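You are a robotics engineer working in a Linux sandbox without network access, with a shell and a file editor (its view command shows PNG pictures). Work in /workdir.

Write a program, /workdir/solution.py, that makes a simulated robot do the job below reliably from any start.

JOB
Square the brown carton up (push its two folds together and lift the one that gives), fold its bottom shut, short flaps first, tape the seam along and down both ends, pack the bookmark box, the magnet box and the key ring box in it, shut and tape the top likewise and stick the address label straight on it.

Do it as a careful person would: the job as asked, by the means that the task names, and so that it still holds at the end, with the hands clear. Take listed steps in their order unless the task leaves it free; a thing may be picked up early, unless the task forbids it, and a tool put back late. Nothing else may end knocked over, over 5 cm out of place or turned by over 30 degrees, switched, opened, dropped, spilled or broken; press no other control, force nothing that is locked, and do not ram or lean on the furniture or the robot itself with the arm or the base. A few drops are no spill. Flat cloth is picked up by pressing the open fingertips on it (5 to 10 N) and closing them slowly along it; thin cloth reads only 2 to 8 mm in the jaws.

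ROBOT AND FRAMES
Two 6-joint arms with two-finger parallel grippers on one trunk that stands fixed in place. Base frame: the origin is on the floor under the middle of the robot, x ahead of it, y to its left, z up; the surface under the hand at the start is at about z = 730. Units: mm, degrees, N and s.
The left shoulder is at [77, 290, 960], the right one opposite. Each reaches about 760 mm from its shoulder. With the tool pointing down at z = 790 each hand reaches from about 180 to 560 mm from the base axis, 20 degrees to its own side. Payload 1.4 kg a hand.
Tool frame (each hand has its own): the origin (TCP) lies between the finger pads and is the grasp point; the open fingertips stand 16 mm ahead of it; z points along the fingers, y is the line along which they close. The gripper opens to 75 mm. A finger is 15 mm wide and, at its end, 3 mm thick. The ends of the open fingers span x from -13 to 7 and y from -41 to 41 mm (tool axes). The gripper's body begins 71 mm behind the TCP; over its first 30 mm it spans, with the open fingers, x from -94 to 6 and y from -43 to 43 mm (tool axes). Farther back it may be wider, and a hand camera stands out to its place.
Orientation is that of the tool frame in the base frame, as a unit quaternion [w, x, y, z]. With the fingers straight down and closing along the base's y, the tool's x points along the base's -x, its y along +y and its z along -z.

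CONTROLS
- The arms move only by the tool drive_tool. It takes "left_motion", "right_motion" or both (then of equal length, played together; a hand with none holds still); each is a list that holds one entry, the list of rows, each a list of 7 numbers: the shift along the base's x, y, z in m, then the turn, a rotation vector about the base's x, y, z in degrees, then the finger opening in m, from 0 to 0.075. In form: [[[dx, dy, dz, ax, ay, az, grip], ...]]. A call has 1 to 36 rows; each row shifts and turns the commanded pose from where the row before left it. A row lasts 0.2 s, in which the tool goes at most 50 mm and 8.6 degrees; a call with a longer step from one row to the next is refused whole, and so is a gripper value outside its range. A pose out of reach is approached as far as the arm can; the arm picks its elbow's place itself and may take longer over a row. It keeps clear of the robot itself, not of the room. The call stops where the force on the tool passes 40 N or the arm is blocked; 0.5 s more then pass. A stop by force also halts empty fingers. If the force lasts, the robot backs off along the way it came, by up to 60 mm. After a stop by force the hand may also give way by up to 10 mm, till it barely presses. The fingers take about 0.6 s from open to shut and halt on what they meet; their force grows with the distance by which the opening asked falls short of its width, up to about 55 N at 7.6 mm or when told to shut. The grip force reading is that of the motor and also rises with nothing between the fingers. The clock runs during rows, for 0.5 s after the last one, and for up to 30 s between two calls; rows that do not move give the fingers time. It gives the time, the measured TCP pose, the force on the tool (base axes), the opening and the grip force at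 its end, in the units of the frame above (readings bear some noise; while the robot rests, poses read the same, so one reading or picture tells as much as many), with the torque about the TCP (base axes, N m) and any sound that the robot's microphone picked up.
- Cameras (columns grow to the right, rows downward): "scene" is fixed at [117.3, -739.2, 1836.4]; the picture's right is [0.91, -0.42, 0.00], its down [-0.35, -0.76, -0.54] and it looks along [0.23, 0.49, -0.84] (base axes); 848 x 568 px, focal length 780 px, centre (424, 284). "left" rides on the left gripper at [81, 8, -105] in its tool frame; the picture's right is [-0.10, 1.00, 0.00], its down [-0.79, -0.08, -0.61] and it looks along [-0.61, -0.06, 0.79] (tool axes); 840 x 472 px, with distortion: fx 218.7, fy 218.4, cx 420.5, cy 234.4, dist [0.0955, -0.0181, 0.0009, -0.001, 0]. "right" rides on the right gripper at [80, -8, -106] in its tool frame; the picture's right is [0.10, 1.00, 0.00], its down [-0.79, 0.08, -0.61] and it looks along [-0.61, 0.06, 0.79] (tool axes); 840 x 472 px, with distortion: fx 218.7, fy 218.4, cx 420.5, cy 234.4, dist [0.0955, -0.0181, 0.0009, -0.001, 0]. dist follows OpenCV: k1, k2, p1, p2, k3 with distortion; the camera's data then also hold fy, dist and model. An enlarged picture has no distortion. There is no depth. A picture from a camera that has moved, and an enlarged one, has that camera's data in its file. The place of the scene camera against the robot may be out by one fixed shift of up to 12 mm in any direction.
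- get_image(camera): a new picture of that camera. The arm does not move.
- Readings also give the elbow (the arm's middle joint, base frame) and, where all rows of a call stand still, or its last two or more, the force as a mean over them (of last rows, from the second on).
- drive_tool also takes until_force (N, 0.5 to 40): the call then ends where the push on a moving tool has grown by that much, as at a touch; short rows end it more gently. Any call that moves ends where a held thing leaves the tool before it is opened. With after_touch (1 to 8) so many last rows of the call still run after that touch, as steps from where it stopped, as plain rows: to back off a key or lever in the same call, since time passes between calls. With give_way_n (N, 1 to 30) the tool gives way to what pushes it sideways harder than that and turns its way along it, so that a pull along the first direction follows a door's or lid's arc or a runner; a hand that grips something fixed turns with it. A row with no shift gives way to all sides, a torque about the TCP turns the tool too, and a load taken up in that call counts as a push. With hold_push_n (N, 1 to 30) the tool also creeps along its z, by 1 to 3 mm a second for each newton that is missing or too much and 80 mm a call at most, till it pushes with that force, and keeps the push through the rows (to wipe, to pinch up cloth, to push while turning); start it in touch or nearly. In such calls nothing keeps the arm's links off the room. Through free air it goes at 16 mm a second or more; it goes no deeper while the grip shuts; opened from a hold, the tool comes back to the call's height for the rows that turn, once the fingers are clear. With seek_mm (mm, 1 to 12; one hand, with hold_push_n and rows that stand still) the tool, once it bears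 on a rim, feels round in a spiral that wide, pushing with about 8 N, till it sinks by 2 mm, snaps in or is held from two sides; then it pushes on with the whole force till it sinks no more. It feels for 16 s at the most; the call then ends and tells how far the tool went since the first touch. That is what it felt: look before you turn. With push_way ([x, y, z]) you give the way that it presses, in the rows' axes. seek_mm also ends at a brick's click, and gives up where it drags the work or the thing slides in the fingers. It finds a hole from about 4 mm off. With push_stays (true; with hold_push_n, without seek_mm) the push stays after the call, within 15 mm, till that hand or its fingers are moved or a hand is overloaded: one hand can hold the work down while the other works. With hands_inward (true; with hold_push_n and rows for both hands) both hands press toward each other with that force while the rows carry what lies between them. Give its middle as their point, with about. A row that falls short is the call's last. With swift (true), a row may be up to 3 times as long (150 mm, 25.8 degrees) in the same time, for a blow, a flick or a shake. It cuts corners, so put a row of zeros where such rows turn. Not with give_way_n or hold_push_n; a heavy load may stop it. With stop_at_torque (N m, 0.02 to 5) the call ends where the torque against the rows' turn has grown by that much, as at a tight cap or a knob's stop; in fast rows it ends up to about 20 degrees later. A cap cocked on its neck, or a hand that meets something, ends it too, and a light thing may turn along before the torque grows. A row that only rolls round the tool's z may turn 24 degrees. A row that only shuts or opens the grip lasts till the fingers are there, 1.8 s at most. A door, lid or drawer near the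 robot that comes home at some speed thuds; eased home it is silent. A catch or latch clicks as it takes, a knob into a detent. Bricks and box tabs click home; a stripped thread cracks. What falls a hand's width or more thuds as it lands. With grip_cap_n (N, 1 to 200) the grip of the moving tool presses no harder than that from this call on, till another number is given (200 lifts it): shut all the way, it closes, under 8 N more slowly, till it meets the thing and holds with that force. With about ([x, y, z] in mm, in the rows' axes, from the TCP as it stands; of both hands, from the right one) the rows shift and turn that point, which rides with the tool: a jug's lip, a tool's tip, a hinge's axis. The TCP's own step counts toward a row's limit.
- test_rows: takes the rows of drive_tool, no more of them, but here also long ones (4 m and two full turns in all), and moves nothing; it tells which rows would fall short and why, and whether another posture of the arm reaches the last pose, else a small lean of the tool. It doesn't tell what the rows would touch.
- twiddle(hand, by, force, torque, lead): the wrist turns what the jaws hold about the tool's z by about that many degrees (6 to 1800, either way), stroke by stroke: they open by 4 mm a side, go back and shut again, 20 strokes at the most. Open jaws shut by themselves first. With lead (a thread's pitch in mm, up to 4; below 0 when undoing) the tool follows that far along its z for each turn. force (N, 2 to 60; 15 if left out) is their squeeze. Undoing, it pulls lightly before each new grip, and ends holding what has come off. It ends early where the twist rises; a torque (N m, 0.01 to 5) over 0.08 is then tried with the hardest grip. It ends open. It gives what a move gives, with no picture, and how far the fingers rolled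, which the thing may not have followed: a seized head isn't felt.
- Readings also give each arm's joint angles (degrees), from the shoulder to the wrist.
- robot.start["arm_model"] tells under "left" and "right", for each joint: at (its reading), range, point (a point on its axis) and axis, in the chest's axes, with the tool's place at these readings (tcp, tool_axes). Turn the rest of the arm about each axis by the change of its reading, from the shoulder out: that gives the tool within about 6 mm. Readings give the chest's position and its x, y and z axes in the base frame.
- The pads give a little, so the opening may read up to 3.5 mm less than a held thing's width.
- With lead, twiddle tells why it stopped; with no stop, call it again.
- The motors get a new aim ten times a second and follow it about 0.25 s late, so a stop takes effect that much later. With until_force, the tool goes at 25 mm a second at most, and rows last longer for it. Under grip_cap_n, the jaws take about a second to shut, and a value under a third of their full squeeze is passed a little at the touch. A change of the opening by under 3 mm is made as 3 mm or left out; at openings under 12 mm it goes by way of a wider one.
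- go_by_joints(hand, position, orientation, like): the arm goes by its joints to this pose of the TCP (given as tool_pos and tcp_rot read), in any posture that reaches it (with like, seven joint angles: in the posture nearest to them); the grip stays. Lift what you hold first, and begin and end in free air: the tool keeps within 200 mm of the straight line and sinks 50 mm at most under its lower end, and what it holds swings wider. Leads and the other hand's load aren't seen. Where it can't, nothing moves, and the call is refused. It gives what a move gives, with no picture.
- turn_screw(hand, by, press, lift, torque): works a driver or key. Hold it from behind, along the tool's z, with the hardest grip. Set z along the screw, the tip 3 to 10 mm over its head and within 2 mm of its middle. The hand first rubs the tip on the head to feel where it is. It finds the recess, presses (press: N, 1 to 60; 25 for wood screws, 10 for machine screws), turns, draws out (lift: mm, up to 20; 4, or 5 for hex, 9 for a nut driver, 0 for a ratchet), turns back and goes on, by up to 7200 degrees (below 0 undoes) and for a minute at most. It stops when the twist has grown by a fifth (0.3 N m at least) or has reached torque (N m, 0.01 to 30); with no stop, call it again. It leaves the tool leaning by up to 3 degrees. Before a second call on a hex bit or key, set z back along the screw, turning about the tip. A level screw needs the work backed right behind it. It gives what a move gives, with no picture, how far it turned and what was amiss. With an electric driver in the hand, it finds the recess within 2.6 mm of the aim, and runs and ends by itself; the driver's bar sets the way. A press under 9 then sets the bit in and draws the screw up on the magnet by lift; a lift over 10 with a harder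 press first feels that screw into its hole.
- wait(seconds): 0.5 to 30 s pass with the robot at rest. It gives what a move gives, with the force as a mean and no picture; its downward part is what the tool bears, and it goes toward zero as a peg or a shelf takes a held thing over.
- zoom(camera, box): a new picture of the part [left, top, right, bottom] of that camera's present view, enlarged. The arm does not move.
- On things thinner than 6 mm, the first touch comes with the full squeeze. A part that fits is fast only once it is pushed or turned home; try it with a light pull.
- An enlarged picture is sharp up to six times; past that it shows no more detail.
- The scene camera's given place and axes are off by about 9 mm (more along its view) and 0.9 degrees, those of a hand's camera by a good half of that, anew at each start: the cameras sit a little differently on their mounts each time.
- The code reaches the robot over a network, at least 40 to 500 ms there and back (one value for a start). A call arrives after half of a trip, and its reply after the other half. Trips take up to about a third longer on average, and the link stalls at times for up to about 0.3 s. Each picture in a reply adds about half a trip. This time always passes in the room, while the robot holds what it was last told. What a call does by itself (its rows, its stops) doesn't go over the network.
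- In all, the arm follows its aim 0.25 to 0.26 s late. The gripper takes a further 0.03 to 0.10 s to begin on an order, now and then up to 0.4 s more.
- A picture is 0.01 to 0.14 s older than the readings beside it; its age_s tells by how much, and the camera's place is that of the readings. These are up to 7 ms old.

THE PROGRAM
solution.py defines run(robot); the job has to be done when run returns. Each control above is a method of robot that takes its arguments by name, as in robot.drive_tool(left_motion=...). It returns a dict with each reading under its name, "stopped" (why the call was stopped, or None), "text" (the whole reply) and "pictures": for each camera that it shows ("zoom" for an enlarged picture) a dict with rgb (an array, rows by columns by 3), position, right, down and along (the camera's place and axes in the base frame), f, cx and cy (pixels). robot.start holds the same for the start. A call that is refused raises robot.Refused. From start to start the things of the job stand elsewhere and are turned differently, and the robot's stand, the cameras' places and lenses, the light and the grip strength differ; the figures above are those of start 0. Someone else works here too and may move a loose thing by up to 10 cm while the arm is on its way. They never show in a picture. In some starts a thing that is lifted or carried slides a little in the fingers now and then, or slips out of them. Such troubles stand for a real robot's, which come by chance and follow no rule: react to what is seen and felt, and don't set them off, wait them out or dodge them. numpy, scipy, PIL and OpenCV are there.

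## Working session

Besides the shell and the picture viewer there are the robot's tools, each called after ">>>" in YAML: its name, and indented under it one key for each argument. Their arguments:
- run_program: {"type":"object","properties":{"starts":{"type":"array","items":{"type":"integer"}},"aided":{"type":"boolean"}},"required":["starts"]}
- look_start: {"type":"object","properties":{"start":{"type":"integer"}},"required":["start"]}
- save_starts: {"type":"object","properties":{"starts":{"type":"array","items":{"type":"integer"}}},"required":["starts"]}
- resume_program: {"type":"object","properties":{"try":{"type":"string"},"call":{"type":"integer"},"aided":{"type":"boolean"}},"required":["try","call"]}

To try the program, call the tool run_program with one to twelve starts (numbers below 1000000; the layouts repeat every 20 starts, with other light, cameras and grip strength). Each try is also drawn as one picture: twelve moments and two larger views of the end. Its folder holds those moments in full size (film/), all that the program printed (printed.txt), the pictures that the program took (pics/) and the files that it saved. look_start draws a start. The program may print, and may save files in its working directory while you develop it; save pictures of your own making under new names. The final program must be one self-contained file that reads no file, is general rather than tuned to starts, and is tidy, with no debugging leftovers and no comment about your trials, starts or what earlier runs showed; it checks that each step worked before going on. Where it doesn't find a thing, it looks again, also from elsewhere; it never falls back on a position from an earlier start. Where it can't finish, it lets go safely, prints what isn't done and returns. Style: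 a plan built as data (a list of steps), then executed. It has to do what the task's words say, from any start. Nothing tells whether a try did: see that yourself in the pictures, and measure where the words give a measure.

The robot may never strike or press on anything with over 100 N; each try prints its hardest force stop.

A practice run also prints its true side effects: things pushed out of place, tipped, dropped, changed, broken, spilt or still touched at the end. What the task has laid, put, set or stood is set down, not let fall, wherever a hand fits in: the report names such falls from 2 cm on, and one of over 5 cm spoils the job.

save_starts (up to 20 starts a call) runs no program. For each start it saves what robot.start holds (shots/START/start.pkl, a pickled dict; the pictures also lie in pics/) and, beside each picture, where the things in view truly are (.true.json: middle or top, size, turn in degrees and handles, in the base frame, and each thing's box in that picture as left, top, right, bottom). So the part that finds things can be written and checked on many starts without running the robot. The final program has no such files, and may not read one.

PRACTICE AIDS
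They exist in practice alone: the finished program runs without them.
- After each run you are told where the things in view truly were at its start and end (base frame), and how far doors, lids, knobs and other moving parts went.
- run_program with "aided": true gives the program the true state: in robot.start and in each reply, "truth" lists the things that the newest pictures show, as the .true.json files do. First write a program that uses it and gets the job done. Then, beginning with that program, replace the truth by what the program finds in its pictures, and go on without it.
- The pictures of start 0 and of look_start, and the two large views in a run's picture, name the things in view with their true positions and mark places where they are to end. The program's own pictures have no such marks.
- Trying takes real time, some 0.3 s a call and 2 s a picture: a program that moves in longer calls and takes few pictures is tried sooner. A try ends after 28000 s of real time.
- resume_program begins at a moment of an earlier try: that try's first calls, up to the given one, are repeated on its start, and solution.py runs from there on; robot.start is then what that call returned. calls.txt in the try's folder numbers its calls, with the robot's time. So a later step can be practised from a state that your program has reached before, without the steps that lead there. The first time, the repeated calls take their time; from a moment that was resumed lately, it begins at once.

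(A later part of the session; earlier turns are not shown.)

View /workdir/w/a.png

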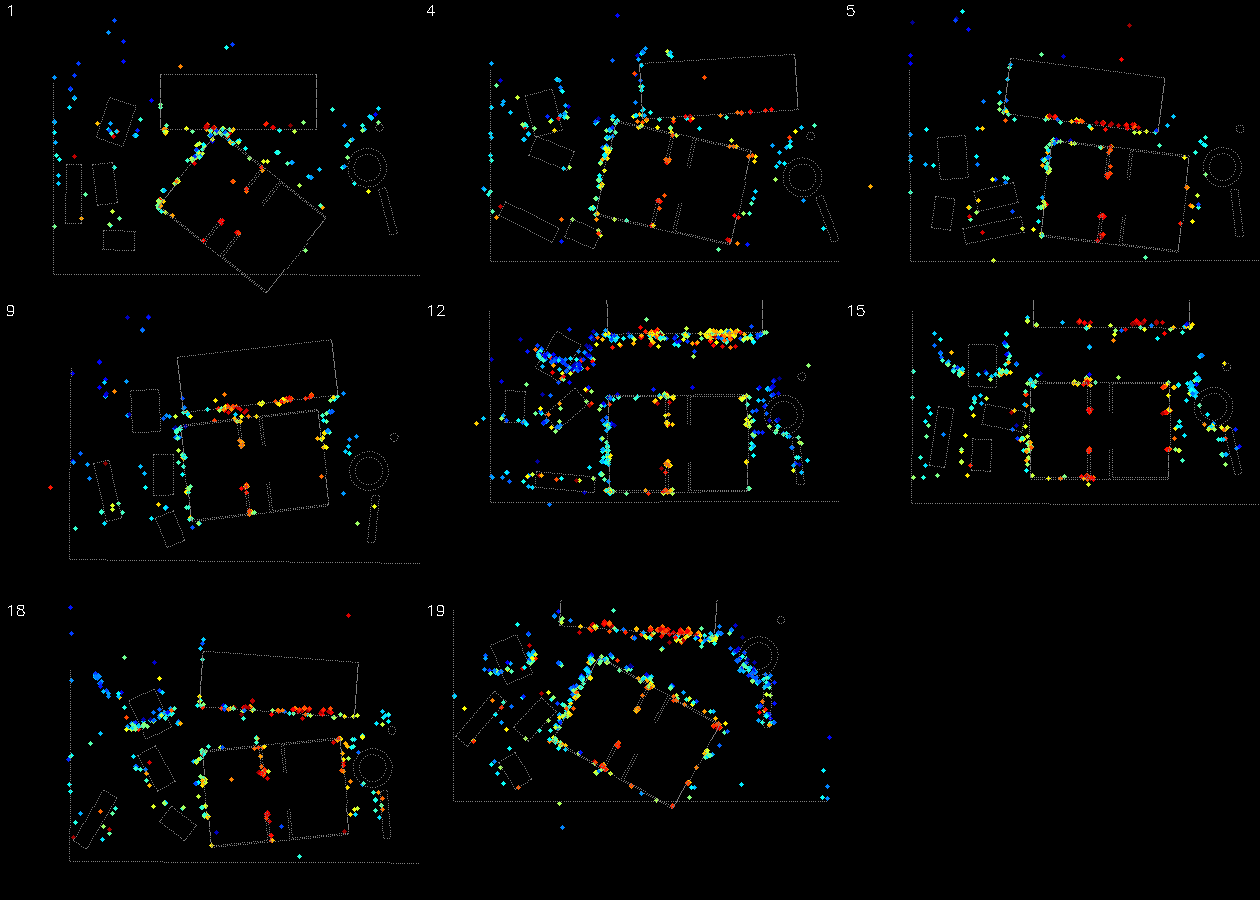

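```bash
cd /workdir/dev; cat > k10.py <<'EOF'
from off import *
np.set_printoptions(precision=2)
for s in map(int,sys.argv[1:]):
    r=f'071_start{s}'; rig=undump(open(f'/tmp/off/rig{s}.pkl','rb').read()); V=views_of(r,rig,range(24)); things=undump(open(f'/tmp/off/things{s}.pkl','rb').read())
    others=ROBOT_BODY+[b for t in things[:6] for b in t.blocks()]
    f=refine(things[6],V,others,('x','y','z','yaw','roll','pitch'),(5,4,4,3,3,2,2)); t=f.thing; n=t.rotation[:,2]
    l=refine(things[7],V,ROBOT_BODY,('x','y','z','yaw','roll','pitch'),(5,4,4,3,3,2,2)); m=l.thing.rotation[:,2]
    def dz(p): return t.centre[2]-730-((p-t.centre)[:2]@n[:2])/n[2]
    line=f'{s}: table m{f.match:.2f} {f.seen} dz{t.centre[2]-730:.1f} tilt{np.degrees(n[:2])} leaf tilt{np.degrees(m[:2])} dz {l.thing.centre[2]-730-dz(l.thing.centre):.1f} |'
    for k,name in enumerate('book magn key label cart gun'.split()):
        g=refine(things[k],V,ROBOT_BODY,('x','y','z','yaw'),(5,4,3,3,2,2)).thing; line+=f' {name} {g.centre[2]-things[k].centre[2]-dz(g.centre):.1f}'
    print(line)
EOF
(python3 k10.py 1 4 5 9 > /tmp/o1 &  python3 k10.py 12 15 18 19 > /tmp/o2; wait); cat /tmp/o1 /tmp/o2
```

```text
1: table m0.84 4230 dz-0.6 tilt[0.92 0.2 ] leaf tilt[ 0.94 -0.02] dz 3.4 | book 0.1 magn 0.2 key 3.8 label 1.2 cart 1.7 gun -1.2
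4: table m0.91 6240 dz-0.7 tilt[ 0.6  -0.22] leaf tilt[ 0.77 -0.15] dz 3.4 | book 1.6 magn 0.6 key 1.5 label 0.5 cart 5.5 gun 3.4
5: table m0.87 6810 dz-3.3 tilt[0.49 0.09] leaf tilt[0.89 0.03] dz 2.6 | book 2.6 magn 0.7 key 2.1 label 1.0 cart 5.4 gun 4.9
9: table m0.89 6390 dz-0.9 tilt[1.28 0.03] leaf tilt[ 1.31 -0.07] dz 3.6 | book -0.6 magn 0.1 key -0.3 label 1.2 cart 3.6 gun -1.3
12: table m0.95 10980 dz-2.3 tilt[ 1.45 -0.23] leaf tilt[ 1.43 -0.13] dz 6.5 | book 0.4 magn -0.1 key -0.2 label 1.6 cart 4.1 gun 4.4
15: table m0.93 11040 dz1.2 tilt[ 0.63 -0.14] leaf tilt[ 0.66 -0.02] dz 3.6 | book -0.2 magn -0.5 key -0.7 label 1.0 cart 2.5 gun 0.3
18: table m0.95 6210 dz0.0 tilt[0.95 0.16] leaf tilt[0.99 0.07] dz 3.3 | book -0.3 magn -0.4 key -0.1 label 1.1 cart 1.8 gun -1.4
19: table m0.93 10110 dz-0.8 tilt[ 0.77 -0.21] leaf tilt[ 0.68 -0.2 ] dz 3.0 | book -1.3 magn -1.1 key -0.7 label 0.3 cart 3.0 gun 0.9
```

```bash
cd /workdir/fin; cat > /workdir/dev/ed.py <<'EOF'
import os
def sub(f,a,b):
    f=f if '/' in f else '/workdir/fin/'+[n for n in sorted(os.listdir('/workdir/fin')) if n.startswith(f)][0]
    s=open(f).read(); assert s.count(a)==1,(f,s.count(a),a); open(f,'w').write(s.replace(a,b))
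EOF
PYTHONPATH=/workdir/dev python3 - <<'EOF'
from ed import sub
sub('a','''def chain(hand, q, shift=0.0):
    """Joint axes, points on them, link frames and the tool's pose, for a shoulder that is off by shift."""
    s, p1 = -SIDE[hand], SHOULDER[hand] + shift
    f1 = rz(s * q[0])''','''def chain(hand, q, shift=0.0, tilt=np.eye(3)):
    """Joint axes, points on them, link frames and the tool's pose; the shoulder may be shifted and tilted."""
    s, p1 = -SIDE[hand], SHOULDER[hand] + shift
    f1 = tilt @ rz(s * q[0])''')
sub('a','np.array([s * UP, f1[:, 1]','np.array([s * f1[:, 2], f1[:, 1]')
sub('a','''def forward(hand, q, shift=0.0):
    return chain(hand, q, shift)[3:]''','''def forward(hand, q):
    return chain(hand, q)[3:]''')
sub('a','''    shift: np.ndarray = field(default_factory=lambda: np.zeros(3))
''','''    shift: np.ndarray = field(default_factory=lambda: np.zeros(3))
    tilt: np.ndarray = field(default_factory=lambda: ry(-0.9))

    def links(self, q):
        return chain(self.hand, q, self.shift, self.tilt)

    def inverse(self, tcp, rotation):
        shoulder = SHOULDER[self.hand]
        return inverse(self.hand, shoulder + (tcp - shoulder - self.shift) @ self.tilt, self.tilt.T @ rotation)
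''')
sub('a','forward(self.hand, q_read + self.error(q_read), self.shift)','self.links(q_read + self.error(q_read))[3:]')
sub('b','''    def links(self, q):
        return chain(self.hand, q, self.model.shift)

''','')
s=open('b_rig.py').read().replace('self.links(','self.model.links('); open('b_rig.py','w').write(s)
sub('b','inverse(self.hand, aim.tcp - self.model.shift, aim.rotation)','self.model.inverse(aim.tcp, aim.rotation)')
sub('c','rig[h].links(','rig[h].model.links(')
sub('c',"the shoulder's place.","the shoulder's shift and tilt.")
sub('c','0.15, 8, 5, 4)','0.15, 8, 5, 4, 0.4, 0.4)')
sub('c','shift=model.shift + change[18:])','shift=model.shift + change[18:21], tilt=spin((*change[21:], 0)) @ model.tilt)')
sub('c','LEAFLET_SPREAD = vec(0.5, 0.1, 300)','LEAFLET_SPREAD = vec(0.5, 0.05, 300)')
open('c_sight.py','a').write('''

def level(rig, table, views):
    """Shifts and tilts the frame in which the arms are reckoned, so that the table lies level at its height."""
    tilt = spin(np.degrees(np.cross(table.rotation[:, 2], UP)))
    corner = at_height(table.centre, TABLE_Z)
    for hand in HANDS:
        model = rig[hand].model
        shoulder = corner + tilt @ (SHOULDER[hand] + model.shift - table.centre)
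        rig[hand].model = replace(model, shift=shoulder - SHOULDER[hand], tilt=tilt @ model.tilt)
        rig[hand].aim = rig[hand].here()
    for view in views:
        view.place(rig)
    return replace(table, centre=corner, rotation=rz(table.yaw))
''')
sub('e','''    return locate(Table(vec(220, 250, TABLE_Z), np.eye(3)), views, others, {"x": 130, "y": 110, "yaw": 3})''',
'''    rough = locate(Table(vec(220, 250, TABLE_Z), np.eye(3)), views[::2], others, {"x": 130, "y": 110})
    return refine(rough.thing, views, others, ("x", "y", "z", "yaw", "roll", "pitch"))''')
EOF
cd ../dev; sed -i "s/^    C=D\['cameras'\].*//; s/^    nn=np.cross.*//; s/^    X=X\[ok\].*//; s/; np.save.*//; s/^    rig.face=P;/    f=find_table(V,ROBOT_BODY); print('  table',f.match,f.thing.centre,np.degrees(f.thing.rotation[:2,2])); rig.things['table']=level(rig,f.thing,V); rig.face=P;/" k7.py
(python3 k7.py 15 1 5 9 > /tmp/o1 &  python3 k7.py 4 12 18 19 > /tmp/o2; wait); cat /tmp/o1 /tmp/o2 | cut -c1-170; (python3 k8.py 1 4 5 9 > /tmp/o1 &  python3 k8.py 12 15 18 19 > /tmp/o2; wait); cat /tmp/o1 /tmp/o2
```

```text
15 n 20247 9246 inl same 0.916 cross 0.947 med 0.14 0.13 prior 20.5 126.3
  L [  0.15  -0.33  -0.22  -3.27  -0.56   0.59  -4.78  -4.52   9.34  -0.16  -0.06   0.11   0.     0.    -0.03  -0.08   0.3   -0.02 -11.62   1.67   2.04  -0.13   0.2 ]
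  R [-0.32 -0.14 -0.17  2.76 -0.22  0.56 -7.75 -1.64  5.31 -0.17 -0.07  0.05  0.   -0.01  0.02  0.1   0.15  0.   11.52 -1.67 -2.02 -0.08 -0.19]
  pose rms [0.26 0.58 0.24 0.08 0.07 0.15]
  table 0.9007211777019648 [304.04 207.06 732.97] [-0.4   0.12]
1 n 16080 4585 inl same 0.889 cross 0.915 med 0.144 0.162 prior 17.1 102.2
  L [ 0.5  -0.34  0.61 -3.19  1.65  0.64  2.46  1.6   1.3  -0.1  -0.26 -0.3   0.    0.01 -0.05 -0.04  0.04  0.02 -3.8  -1.2   1.16 -0.09 -0.1 ]
  R [ 0.35 -0.26 -0.03 -1.03  1.2  -2.21  2.32 -7.78 -0.9   0.41  0.01  0.23  0.   -0.01 -0.    0.01  0.19  0.04  3.9   1.2  -1.18 -0.03  0.1 ]
  pose rms [0.3  0.36 0.46 0.08 0.08 0.11]
  table 0.5790069046989281 [239.84 258.92 730.15] [-0.04  0.02]
5 n 24819 10115 inl same 0.915 cross 0.921 med 0.145 0.147 prior 12.4 86.5
  L [-0.08 -0.14  0.72  0.48  0.98 -0.62  3.13 -1.13  2.05 -0.5   0.32  0.33  0.    0.02 -0.03  0.07  0.17  0.03  0.16 -0.49  0.69  0.08 -0.24]
  R [-0.07 -0.34  0.16 -0.07 -1.42 -1.19 -1.03 -6.86 -3.91 -0.16 -0.27  0.02  0.   -0.01 -0.01  0.07  0.14  0.03 -0.07  0.49 -0.7  -0.15  0.23]
  pose rms [0.33 0.35 0.43 0.07 0.08 0.09]
  table 0.90518397784864 [145.04 211.24 728.75] [-0.36  0.02]
9 n 20978 6607 inl same 0.912 cross 0.933 med 0.172 0.166 prior 25.3 97.0
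  L [ 0.21  0.13 -0.01 -0.12  0.01 -3.88 -4.14 -1.03 -5.74 -0.2   0.    0.24  0.    0.02 -0.05 -0.03  0.14 -0.01  0.31  0.8   0.1  -0.13  0.41]
  R [ 0.22  0.35  0.5  -0.91  0.96  6.97  1.45 -5.14 -1.24 -0.26  0.33  0.82  0.   -0.01  0.02  0.09  0.05  0.05 -0.25 -0.8  -0.1   0.12 -0.42]
  pose rms [0.37 0.46 0.3  0.09 0.09 0.09]
  table 0.8786343621159559 [151.24 212.84 729.23] [0.21 0.31]
4 n 15990 6150 inl same 0.875 cross 0.887 med 0.138 0.137 prior 22.0 85.8
  L [-0.5  -0.55  0.64  2.43 -1.    1.67 -5.51  6.11 -2.09  0.36  0.02 -0.33  0.    0.02 -0.04 -0.    0.22 -0.02  7.98  1.71  0.2   0.    0.13]
  R [-0.18 -0.18  0.13 -1.42 -1.04  0.96 -8.17  2.21  3.25 -0.5   0.62  0.45  0.    0.01 -0.03  0.09  0.07  0.03 -7.89 -1.71 -0.21 -0.03 -0.13]
  pose rms [0.29 0.39 0.34 0.08 0.08 0.09]
  table 0.9070877295812637 [146.13 211.45 730.09] [-0.3  -0.15]
12 n 28334 13921 inl same 0.889 cross 0.924 med 0.161 0.147 prior 9.8 99.1
  L [ 0.27 -0.08  0.18 -0.71  1.72 -0.14 -5.39  0.73  3.64  0.2   0.36  0.25  0.    0.01 -0.03  0.04  0.06  0.01  1.92 -1.54  0.34 -0.13  0.29]
  R [ 0.35  0.21  0.19 -2.43  0.55  0.03 -4.14  2.15 -4.31 -0.12  0.31  0.15  0.    0.01 -0.02  0.12  0.12  0.02 -2.    1.54 -0.33  0.1  -0.3 ]
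  pose rms [0.36 0.44 0.37 0.08 0.07 0.11]
  table 0.9728187617762781 [303.73 210.56 730.14] [ 0.27 -0.08]
18 n 29477 13715 inl same 0.888 cross 0.911 med 0.17 0.163 prior 13.5 71.5
  L [ 0.35 -0.39  0.49 -2.02  0.71 -2.56 -4.13  0.33 -3.37 -0.15  0.08  0.18  0.    0.02 -0.01  0.03  0.23 -0.01 -9.39  0.21  1.64 -0.16  0.09]
  R [-0.03 -0.07  0.16  3.04 -0.06  1.87 -2.08  1.04 -6.43 -0.28  0.13  0.16  0.   -0.01  0.02  0.1   0.11  0.03  9.45 -0.21 -1.65 -0.01 -0.09]
  pose rms [0.32 0.33 0.36 0.06 0.07 0.09]
  table 0.940600538315713 [147.65 211.18 731.05] [0.02 0.23]
19 n 23395 11069 inl same 0.905 cross 0.934 med 0.153 0.141 prior 20.7 90.0
  L [ 0.39 -0.45  0.06 -3.15  1.42  1.78 -9.28 -4.91  5.18  0.27  0.03  0.13  0.    0.01 -0.04  0.12  0.   -0.   -6.35  1.22  2.19 -0.15  0.24]
  R [ 0.14 -0.46  0.14 -0.24 -0.15  1.86  9.13 -3.77 -1.42  0.01  0.24  0.44  0.    0.02 -0.04  0.15  0.03  0.02  6.26 -1.22 -2.18 -0.08 -0.24]
  pose rms [0.22 0.33 0.27 0.1  0.09 0.1 ]
  table 0.8888843624230766 [307.67 309.62 731.47] [-0.09 -0.03]
1: | book [ 8.9 -1. ] dz0.4 -0.2 m0.97 | magn [-19.7 -13.1] dz2.3 48.6 m0.34 | key  [-11.5 -13.3] dz4.2 -56.9 m0.29 | labe [ 9.1 -1.7] dz1.9 -0.2 m0.97 | cart [ 9.4 -1.6] dz4.3 0.4 m0.90 | gun [ 1.3 -2.3] dz2.1 3.4 m0.81 | tabl [120.2 257.2] dz1.9 0.3 m0.77 | leaf [ 502.2 -245.5] dz4.4 -0.0 m0.98
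4: | book [-3.7  1. ] dz1.4 -0.4 m0.90 | magn [-3.2  0.9] dz0.8 0.5 m0.96 | key  [-2.7  0.5] dz1.9 -0.1 m0.95 | labe [-2.3  2.2] dz1.4 0.3 m1.00 | cart [-3.3  2. ] dz6.0 -0.1 m0.93 | gun [-8.3 -1. ] dz4.2 3.7 m0.88 | tabl [146.  211.4] dz-0.3 -0.1 m0.91 | leaf [ 537.2 -410.9] dz3.3 3.1 m0.97
5: | book [-2.8  1.7] dz2.1 0.4 m0.98 | magn [-2.4  1.1] dz0.6 0.8 m0.94 | key  [-3.7  1.2] dz2.0 0.4 m0.96 | labe [-2.4  2.3] dz0.8 0.5 m0.97 | cart [-1.7  4.3] dz4.5 -0.5 m0.88 | gun [-6.   3.5] dz3.6 3.4 m0.85 | tabl [145.3 211.2] dz-0.8 0.3 m0.89 | leaf [ 520.5 -251.3] dz2.2 -7.4 m0.98
9: | book [-0.2  2.2] dz-0.6 0.3 m0.96 | magn [-1.   1.9] dz-0.4 0.1 m0.90 | key  [-1.4  2.1] dz-0.8 0.2 m0.91 | labe [-0.1  0.6] dz0.5 0.1 m0.96 | cart [-0.8  2.5] dz1.3 -0.1 m0.87 | gun [-8.4  1.6] dz-2.3 4.6 m0.83 | tabl [151.4 212.7] dz-0.4 -0.2 m0.88 | leaf [ 565.6 -305.6] dz1.2 6.4 m0.94
12: | book [4.4 1.9] dz-0.4 0.7 m0.87 | magn [-18.3   2.7] dz0.2 -33.3 m0.49 | key  [3.1 2.7] dz0.4 0.2 m0.95 | labe [2.6 3.8] dz1.2 0.2 m1.00 | cart [5.4 4.1] dz4.5 0.3 m0.94 | gun [-1.4  1.3] dz2.0 4.6 m0.82 | tabl [303.7 210.3] dz0.9 0.3 m0.97 | leaf [ 752.4 -316.1] dz3.7 0.6 m0.97
15: | book [ 3.7 -3.2] dz0.3 -0.6 m0.87 | magn [ 2.6 -3.2] dz-0.1 -0.3 m0.90 | key  [ 2.9 -2.3] dz0.1 -0.5 m0.95 | labe [ 1.1 -4.7] dz1.5 -0.5 m0.96 | cart [ 0.6 -1.9] dz3.5 -0.3 m0.93 | gun [-9.2 -7.1] dz-0.1 3.5 m0.78 | tabl [304.  206.6] dz1.7 -0.3 m0.92 | leaf [ 779.6 -334. ] dz2.9 -0.3 m0.97
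18: | book [-3.   1.2] dz0.0 -0.7 m0.97 | magn [-3.7  0.6] dz0.1 -0.6 m0.94 | key  [-3.7  0.8] dz0.3 -0.5 m0.97 | labe [-3.8  0.6] dz1.4 -0.3 m1.00 | cart [-5.1  1.3] dz3.2 -0.6 m0.91 | gun [-13.2   2. ] dz0.0 2.5 m0.87 | tabl [147.5 211.1] dz0.8 -0.1 m0.94 | leaf [ 548.6 -348.7] dz3.3 -3.7 m0.99
19: | book [8.9 0.2] dz-0.3 0.3 m0.92 | magn [7.1 0.9] dz0.5 0.5 m0.95 | key  [8.  0.2] dz-0.3 -0.1 m0.95 | labe [5.5 0.1] dz2.2 0.6 m1.00 | cart [6.8 1.5] dz4.3 -0.4 m0.92 | gun [-1.4  3.7] dz2.1 1.5 m0.80 | tabl [307.7 309.2] dz1.3 0.1 m0.90 | leaf [ 768.5 -183.9] dz4.3 -5.9 m1.00
```

```bash
cd /workdir/dev; cat > k11.py <<'EOF'
from off import *
ims=[]
for s in (1,12):
    r=f'071_start{s}'; rig=undump(open(f'/tmp/off/rig{s}.pkl','rb').read()); V=views_of(r,rig,range(24)); T=V[-1].truth; tints=table_tints(V); S=V[9:12]+V[21:24]
    row=[]
    for n in ('magnet box','key ring box'):
        size,hue=BOXES[n]; sheet=from_above(730+.7*size[2],1.5,700,130,300,-150); total=count=0; rgb=0
        for view,c,valid in colours_from_above(S,sheet):
            total=total+coloured(hue)(c-tints[view.hand])*valid; count=count+valid; rgb=rgb+view.sample(view.rgb,sheet_points(sheet))[0]*valid[...,None].astype(float)
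        im=total/np.maximum(count,1); row.append(np.dstack([im*255]*3).astype('u1'))
        shapes=[(rectangle(0, 0, size[0] / 2 + 12, size[1] / 2 + 12, 0), -0.5), (rectangle(0, 0, size[0] / 2, size[1] / 2, 0), 1)]
        print(s,n,spot(S,tints,730+.7*size[2],coloured(hue),shapes,range(-90,90,6)),T[n]['centre'],T[n]['yaw'],find_box(n,S,tints,ROBOT_BODY)[1:])
    ims+=row+[(rgb/np.maximum(count,1)[...,None]).astype('u1')]
save(tile(ims,3))
EOF
python3 k11.py
```

```text
1 magnet box (0.618187427520752, array([340. , 120. , 752.4]), 60) [349.0, 119.0, 746.0] -173.0 (0.38277690460196523, 2208)
1 key ring box (0.7169346809387207, array([211. ,  60. , 749.6]), -84) [222.0, 60.0, 744.0] 163.0 (0.25882625281621197, 792)
12 magnet box (0.6062650680541992, array([550. ,   6. , 752.4]), -90) [558.0, -1.0, 746.0] 129.0 (0.5009878457926539, 2508)
12 key ring box (0.7357017397880554, array([568. , 144. , 749.6]), 0) [564.0, 141.0, 744.0] -3.0 (0.9791666666666666, 1152)
```

View /workdir/w/a.png

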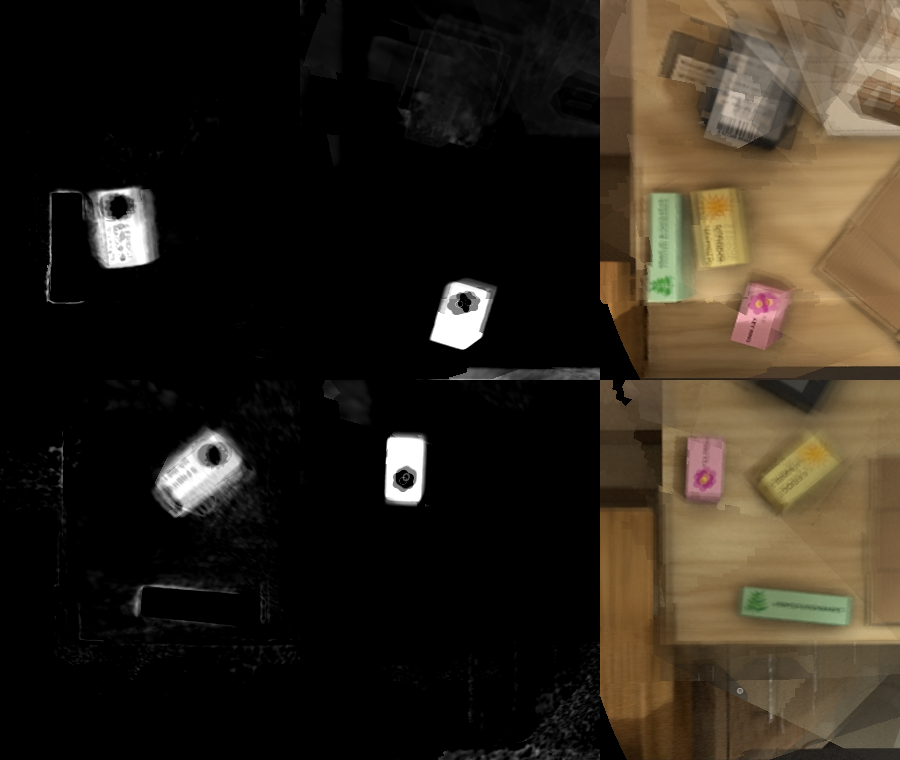

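```bash
cd /workdir/dev; python3 - <<'EOF'
from ed import sub
sub('e','return locate(box, views, others, NEARBY) if','return locate(box, views, others, {"x": 21, "y": 21, "yaw": 90}) if')
sub('e','range(-90, 90, 6), near)\n    box','range(-90, 90, 15), near)\n    box')
EOF
cat > k12.py <<'EOF'
from off import *
ims=[]
for s in (4,12,15,18):
    r=f'071_start{s}'; rig=undump(open(f'/tmp/off/rig{s}.pkl','rb').read()); V=views_of(r,rig,range(24)); T=V[-1].truth; things=undump(open(f'/tmp/off/things{s}.pkl','rb').read())
    g=T['teal tape gun']; d=things[0].centre-T['bookmark box']['centre']; d[2]=0; G=Gun(vec(*g['centre'])+d,rz(g['yaw']))
    if s==4: print(g)
    best_=sorted([v for v in V if v.hand==RIGHT],key=lambda v:-v.shows(edge_points(G,edge_samples(G))[0]).mean()/norm(v.centre-G.centre))[:1]
    for v in best_:
        P=edge_points(G,edge_samples(G,5))[0]; px=v.pixels(P); c=px.mean(0); k=5; M=np.array([[k,0,300-k*c[0]],[0,k,400-k*c[1]]])
        sheet=Sheet(G.at(180,90,25),G.rotation@vec(0,-.5,0),G.rotation@vec(-.5,0,0),(380,700)); im=v.sample(v.rgb,sheet_points(sheet))[0]; im=(255*(im/255.)**.7).astype('u1')
        for p in P:
            q=v.centre+(p-v.centre)*(G.centre[2]+25-v.centre[2])/(p[2]-v.centre[2]); l=(q-G.centre)@G.rotation; cv2.circle(im,(int((90-l[1])*2),int((180-l[0])*2)),1,(255,0,0),-1)
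        l=(v.centre-G.centre)@G.rotation; print(s,l); ims.append(im)
save(tile(ims,4))
EOF
python3 k12.py; cat c8.py c9.py
```

```text
{'name': 'teal tape gun', 'centre': [343.0, -658.0, 759.0], 'size': [307.0, 125.0, 58.0], 'yaw': 18.0, 'tilt': 0, 'foot_top_z': [730.0, 788.0], 'handles': [[259.0, -703.0, 759.0]]}
4 [ 24.4 187.  330. ]
12 [-194.7  153.8  333.6]
15 [-31.  567.1 155.8]
18 [-56.5 160.2 341.3]
ROLLER=V(142,-51,0); N0=np.array([[0,1,0],[0,0,-1],[-1,0,0.]])
GP,GR=V(-38,-17,0),tool(0,18,180)
def gun(b):
    b.look('right'); t=[t for n,t in b.truth.items() if 'gun' in n]
    return {k:t[0].get(k) for k in('centre','yaw','tilt','handles')} if t else dict(centre=[439,-498,759],yaw=3)
def take_gun(b):
    travel(b,right=(V(400,-510,900),tool(0),60)); t=gun(b); print(t); c=V(*t['centre']); Q=Rz(t['yaw']); h='right'
    G=V(-60,-17,0); at=lambda Q,up,g:{h:(c+Q@G+[0,0,up],Q@tool(0),g)}
    travel(b,**at(Q,110,60)); b.go(at(Q,0,60),tag='at handle'); b.go(at(Q,0,0),grip_cap_n=200,tag='grip')
    Q1=Rz(45); b.go(at(Q,15,0),v=8,tag='lift'); print(gun(b)); b.go(at(Q1,15,0),at(Q1,0,0),v=8,w=5,tag='turned'); b.go(at(Q1,0,60)); b.go(at(Q1,120,60))
    t=gun(b); print(t); c=V(*t['centre']); Q=Q1 if DRY else Rz(t['yaw'])
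    at=lambda up,g:{h:(c+Q@GP+[0,0,up],Q@GR,g)}
    travel(b,**at(110,60)); b.go(at(0,60),tag='at handle'); b.go(at(0,0),tag='grip'); print(gun(b)); b.go(at(120,0),v=15,tag='lift'); b.zoom_at(c+[0,0,120],250); print(gun(b))
def gunpose(c,Q,u,dz,psi,w=0):
    R=Q@Rz(-90)@N0@Rz(psi); o=c+Q@[w,u,52.7+dz]; return (o+R@(GP-ROLLER),R@GR,0)
def gunframe(b):
    t=gun(b); p,R=b.pose('right'); Rg=R@GR.T
    if DRY: return p+Rg@(ROLLER-GP),Rg
    a=unit(Rg@[-94,-17,0]); m=unit(V(*t['handles'][0])-t['centre']); Rg=rv(np.degrees(np.cross(a,m)))@Rg
    return V(*t['centre'])+Rg@ROLLER,Rg
def where(b,tag,pic=True):
    b.look(); c,Q=upright(b); o,Rg=gunframe(b); print('   ',tag,'roller w,u,dz',Q.T@(o-c)-[0,0,52.7],'rot',rotvec(Q.T@Rg@(Rz(-90)@N0).T),'c',c)
    if pic: b.zoom_at(o,200)
class Gun:
    def __init__(s,b,c,Q): s.b,s.c,s.Q=b,c+[0,0,52.7],Q; s.dp=V(0,0,0); s.dR=np.eye(3); s.off=V(0,0,0); s.offR=np.eye(3)
    def rot(s,psi): return s.Q@Rz(-90)@N0@Rz(psi)
    def read(s):
        p,R=s.b.pose('right'); R=R@GR.T; return s.Q.T@(p+R@(ROLLER-GP)-s.c)+s.off,s.offR@R
    def calib(s):
        o,Rg=gunframe(s.b); x,R=s.read(); s.off=s.off+s.Q.T@(o-s.c)-x; s.offR=Rg@R.T@s.offR; print('off',s.off,rotvec(s.offR))
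    def at(s,u,dz,psi,pu=0,pz=0):
        R=s.dR@s.rot(psi); p=s.c+s.Q@(V(0,u,dz)+s.dp)+R@(GP-ROLLER)
        return dict(right=(*loaded('right',p,R@GR,s.Q@[0,pu,-pz],GR.T@(ROLLER-GP),(V(0,0,4.6),GR.T@(V(20,-10,0)-GP))),0))
    def go(s,u,dz,psi,pu=0,pz=0,free=(1,1,1),v=8,tag=None):
        s.b.go(s.at(u,dz,psi,pu,pz),v=v,w=4); x,R=s.read(); s.dp=s.dp+.7*V(*free)*(V(0,u,dz)-x)
        e=s.Q.T@rotvec(s.rot(psi)@R.T)*V(min(free),1,1); s.dR=rv(s.Q@e*.5)@s.dR
        print('#%d'%s.b.n,tag or '',(u,dz,psi),'at',x,'e',e,'dp',s.dp,'F',s.Q.T@s.b.force('right'),'L',s.Q.T@s.b.force('left'))
def gun_boxes(o,R):
    at=lambda p:o+R@(V(*p)-ROLLER)
    return [box(at((45,8,0)),R@Rz(a),[52,22,29]) for a in(0,45,90,135)]+[box(at((-80,-17,0)),R,[75,11,20]),box(at((115,-35,0)),R,[38,28,29])]
def put_gun(b,c,yaw):
    Q=Rz(yaw); at=lambda up,g:dict(right=(V(*c,759+up)+Q@GP,Q@GR,g))
    travel(b,**at(150,0)); b.go(at(35,0),tag='above'); print(gun(b))
    b.go(at(-10,0),v=4,until_force=4,tag='down'); print(gun(b)); b.go(dict(right=(None,None,60)),lax=True); shift(b,'right',[0,0,130]); print(gun(b))
def grip(h,c,R,beta,i,side,at,off):
    k=1 if h=='left' else -1; n=V(0,k,0); d=V(np.sin(np.radians(beta)),0,-np.cos(np.radians(beta)))
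    z=-n*cs(i)[0]+d*cs(i)[1]; Rt=frame(z,side*n); tip=V(7,0,16) if side<0 else V(-13,0,14)
    p=c+R@(n*(113.4+max(off,-2))+at-Rt@tip)
    return (*loaded(h,p,R@Rt,R@n*min(off,0),tip),44)
def tip_over(b,s1,y1,sq=7,az=22,v=12,groups=((1,2),(3,4),(5,6,7),(8,)),come=True):
    c,Q=upright(b); s0=c[:2]; y0=np.degrees(np.arctan2(Q[1,0],Q[0,0])); P=[]
    for t,k,up in((0,0,0),(0,.1,32),(15,.3,32),(30,.5,32),(45,.7,32),(60,.85,32),(75,1,32),(90,1,28),(90,1,5)):
        R=Rz(y0+(y1-y0)*k)@Ry(t); low=max(-(R@V(x,0,z))[2] for x in(-83.4,83.4) for z in(-131,53))
        P.append((V(*(s0+(V(*s1)-s0)*k),730+low+up),R))
    G=dict(left=(60,35,1,V(0,0,az)),right=(70,55,-1,V(0,0,az)))
    def at(i,off,up=0): return {h:grip(h,P[i][0]+[0,0,up],P[i][1],*G[h],off) for h in H}
    if come: travel(b,**at(0,45,100)); b.go(at(0,45))
    b.go(at(0,15),tag='beside')
    b.go(at(0,-sq),v=5,tag='squeeze')
    for k in groups:
        b.go(*[at(i,-sq) for i in k],v=v,w=v*.42,tag='turn'); b.look(); c,R,_=carton(b); print('   err',c-P[k[-1]][0],rotvec(R@(P[k[-1]][1]@Ry(-90)).T))
    b.go(at(8,10),v=6,lax=True); b.go(at(8,45),at(8,60,50),tag='let go'); travel(b,left=(V(400,250,980),tool(-20,20)),right=(V(400,-380,980),tool(0,20)))
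def rigid(b):
    t=b.truth['left wall']; a=unit(t['axis']); e=unit(V(*t['pivot'])-t['centre']); n=unit(np.cross(e,a)); return V(*t['centre'])+111.7*n,a,n
def upright(b):
    c,a,n=rigid(b); d=-n if n[1]<0 else n; return c,Rz(np.degrees(np.arctan2(d[1],d[0]))-90)
def carton(b):
    """tube x points from the end that is to go up"""
    c,a,n=rigid(b); x=a; y=-n; return c,np.column_stack([x,y,np.cross(x,y)]),90
```

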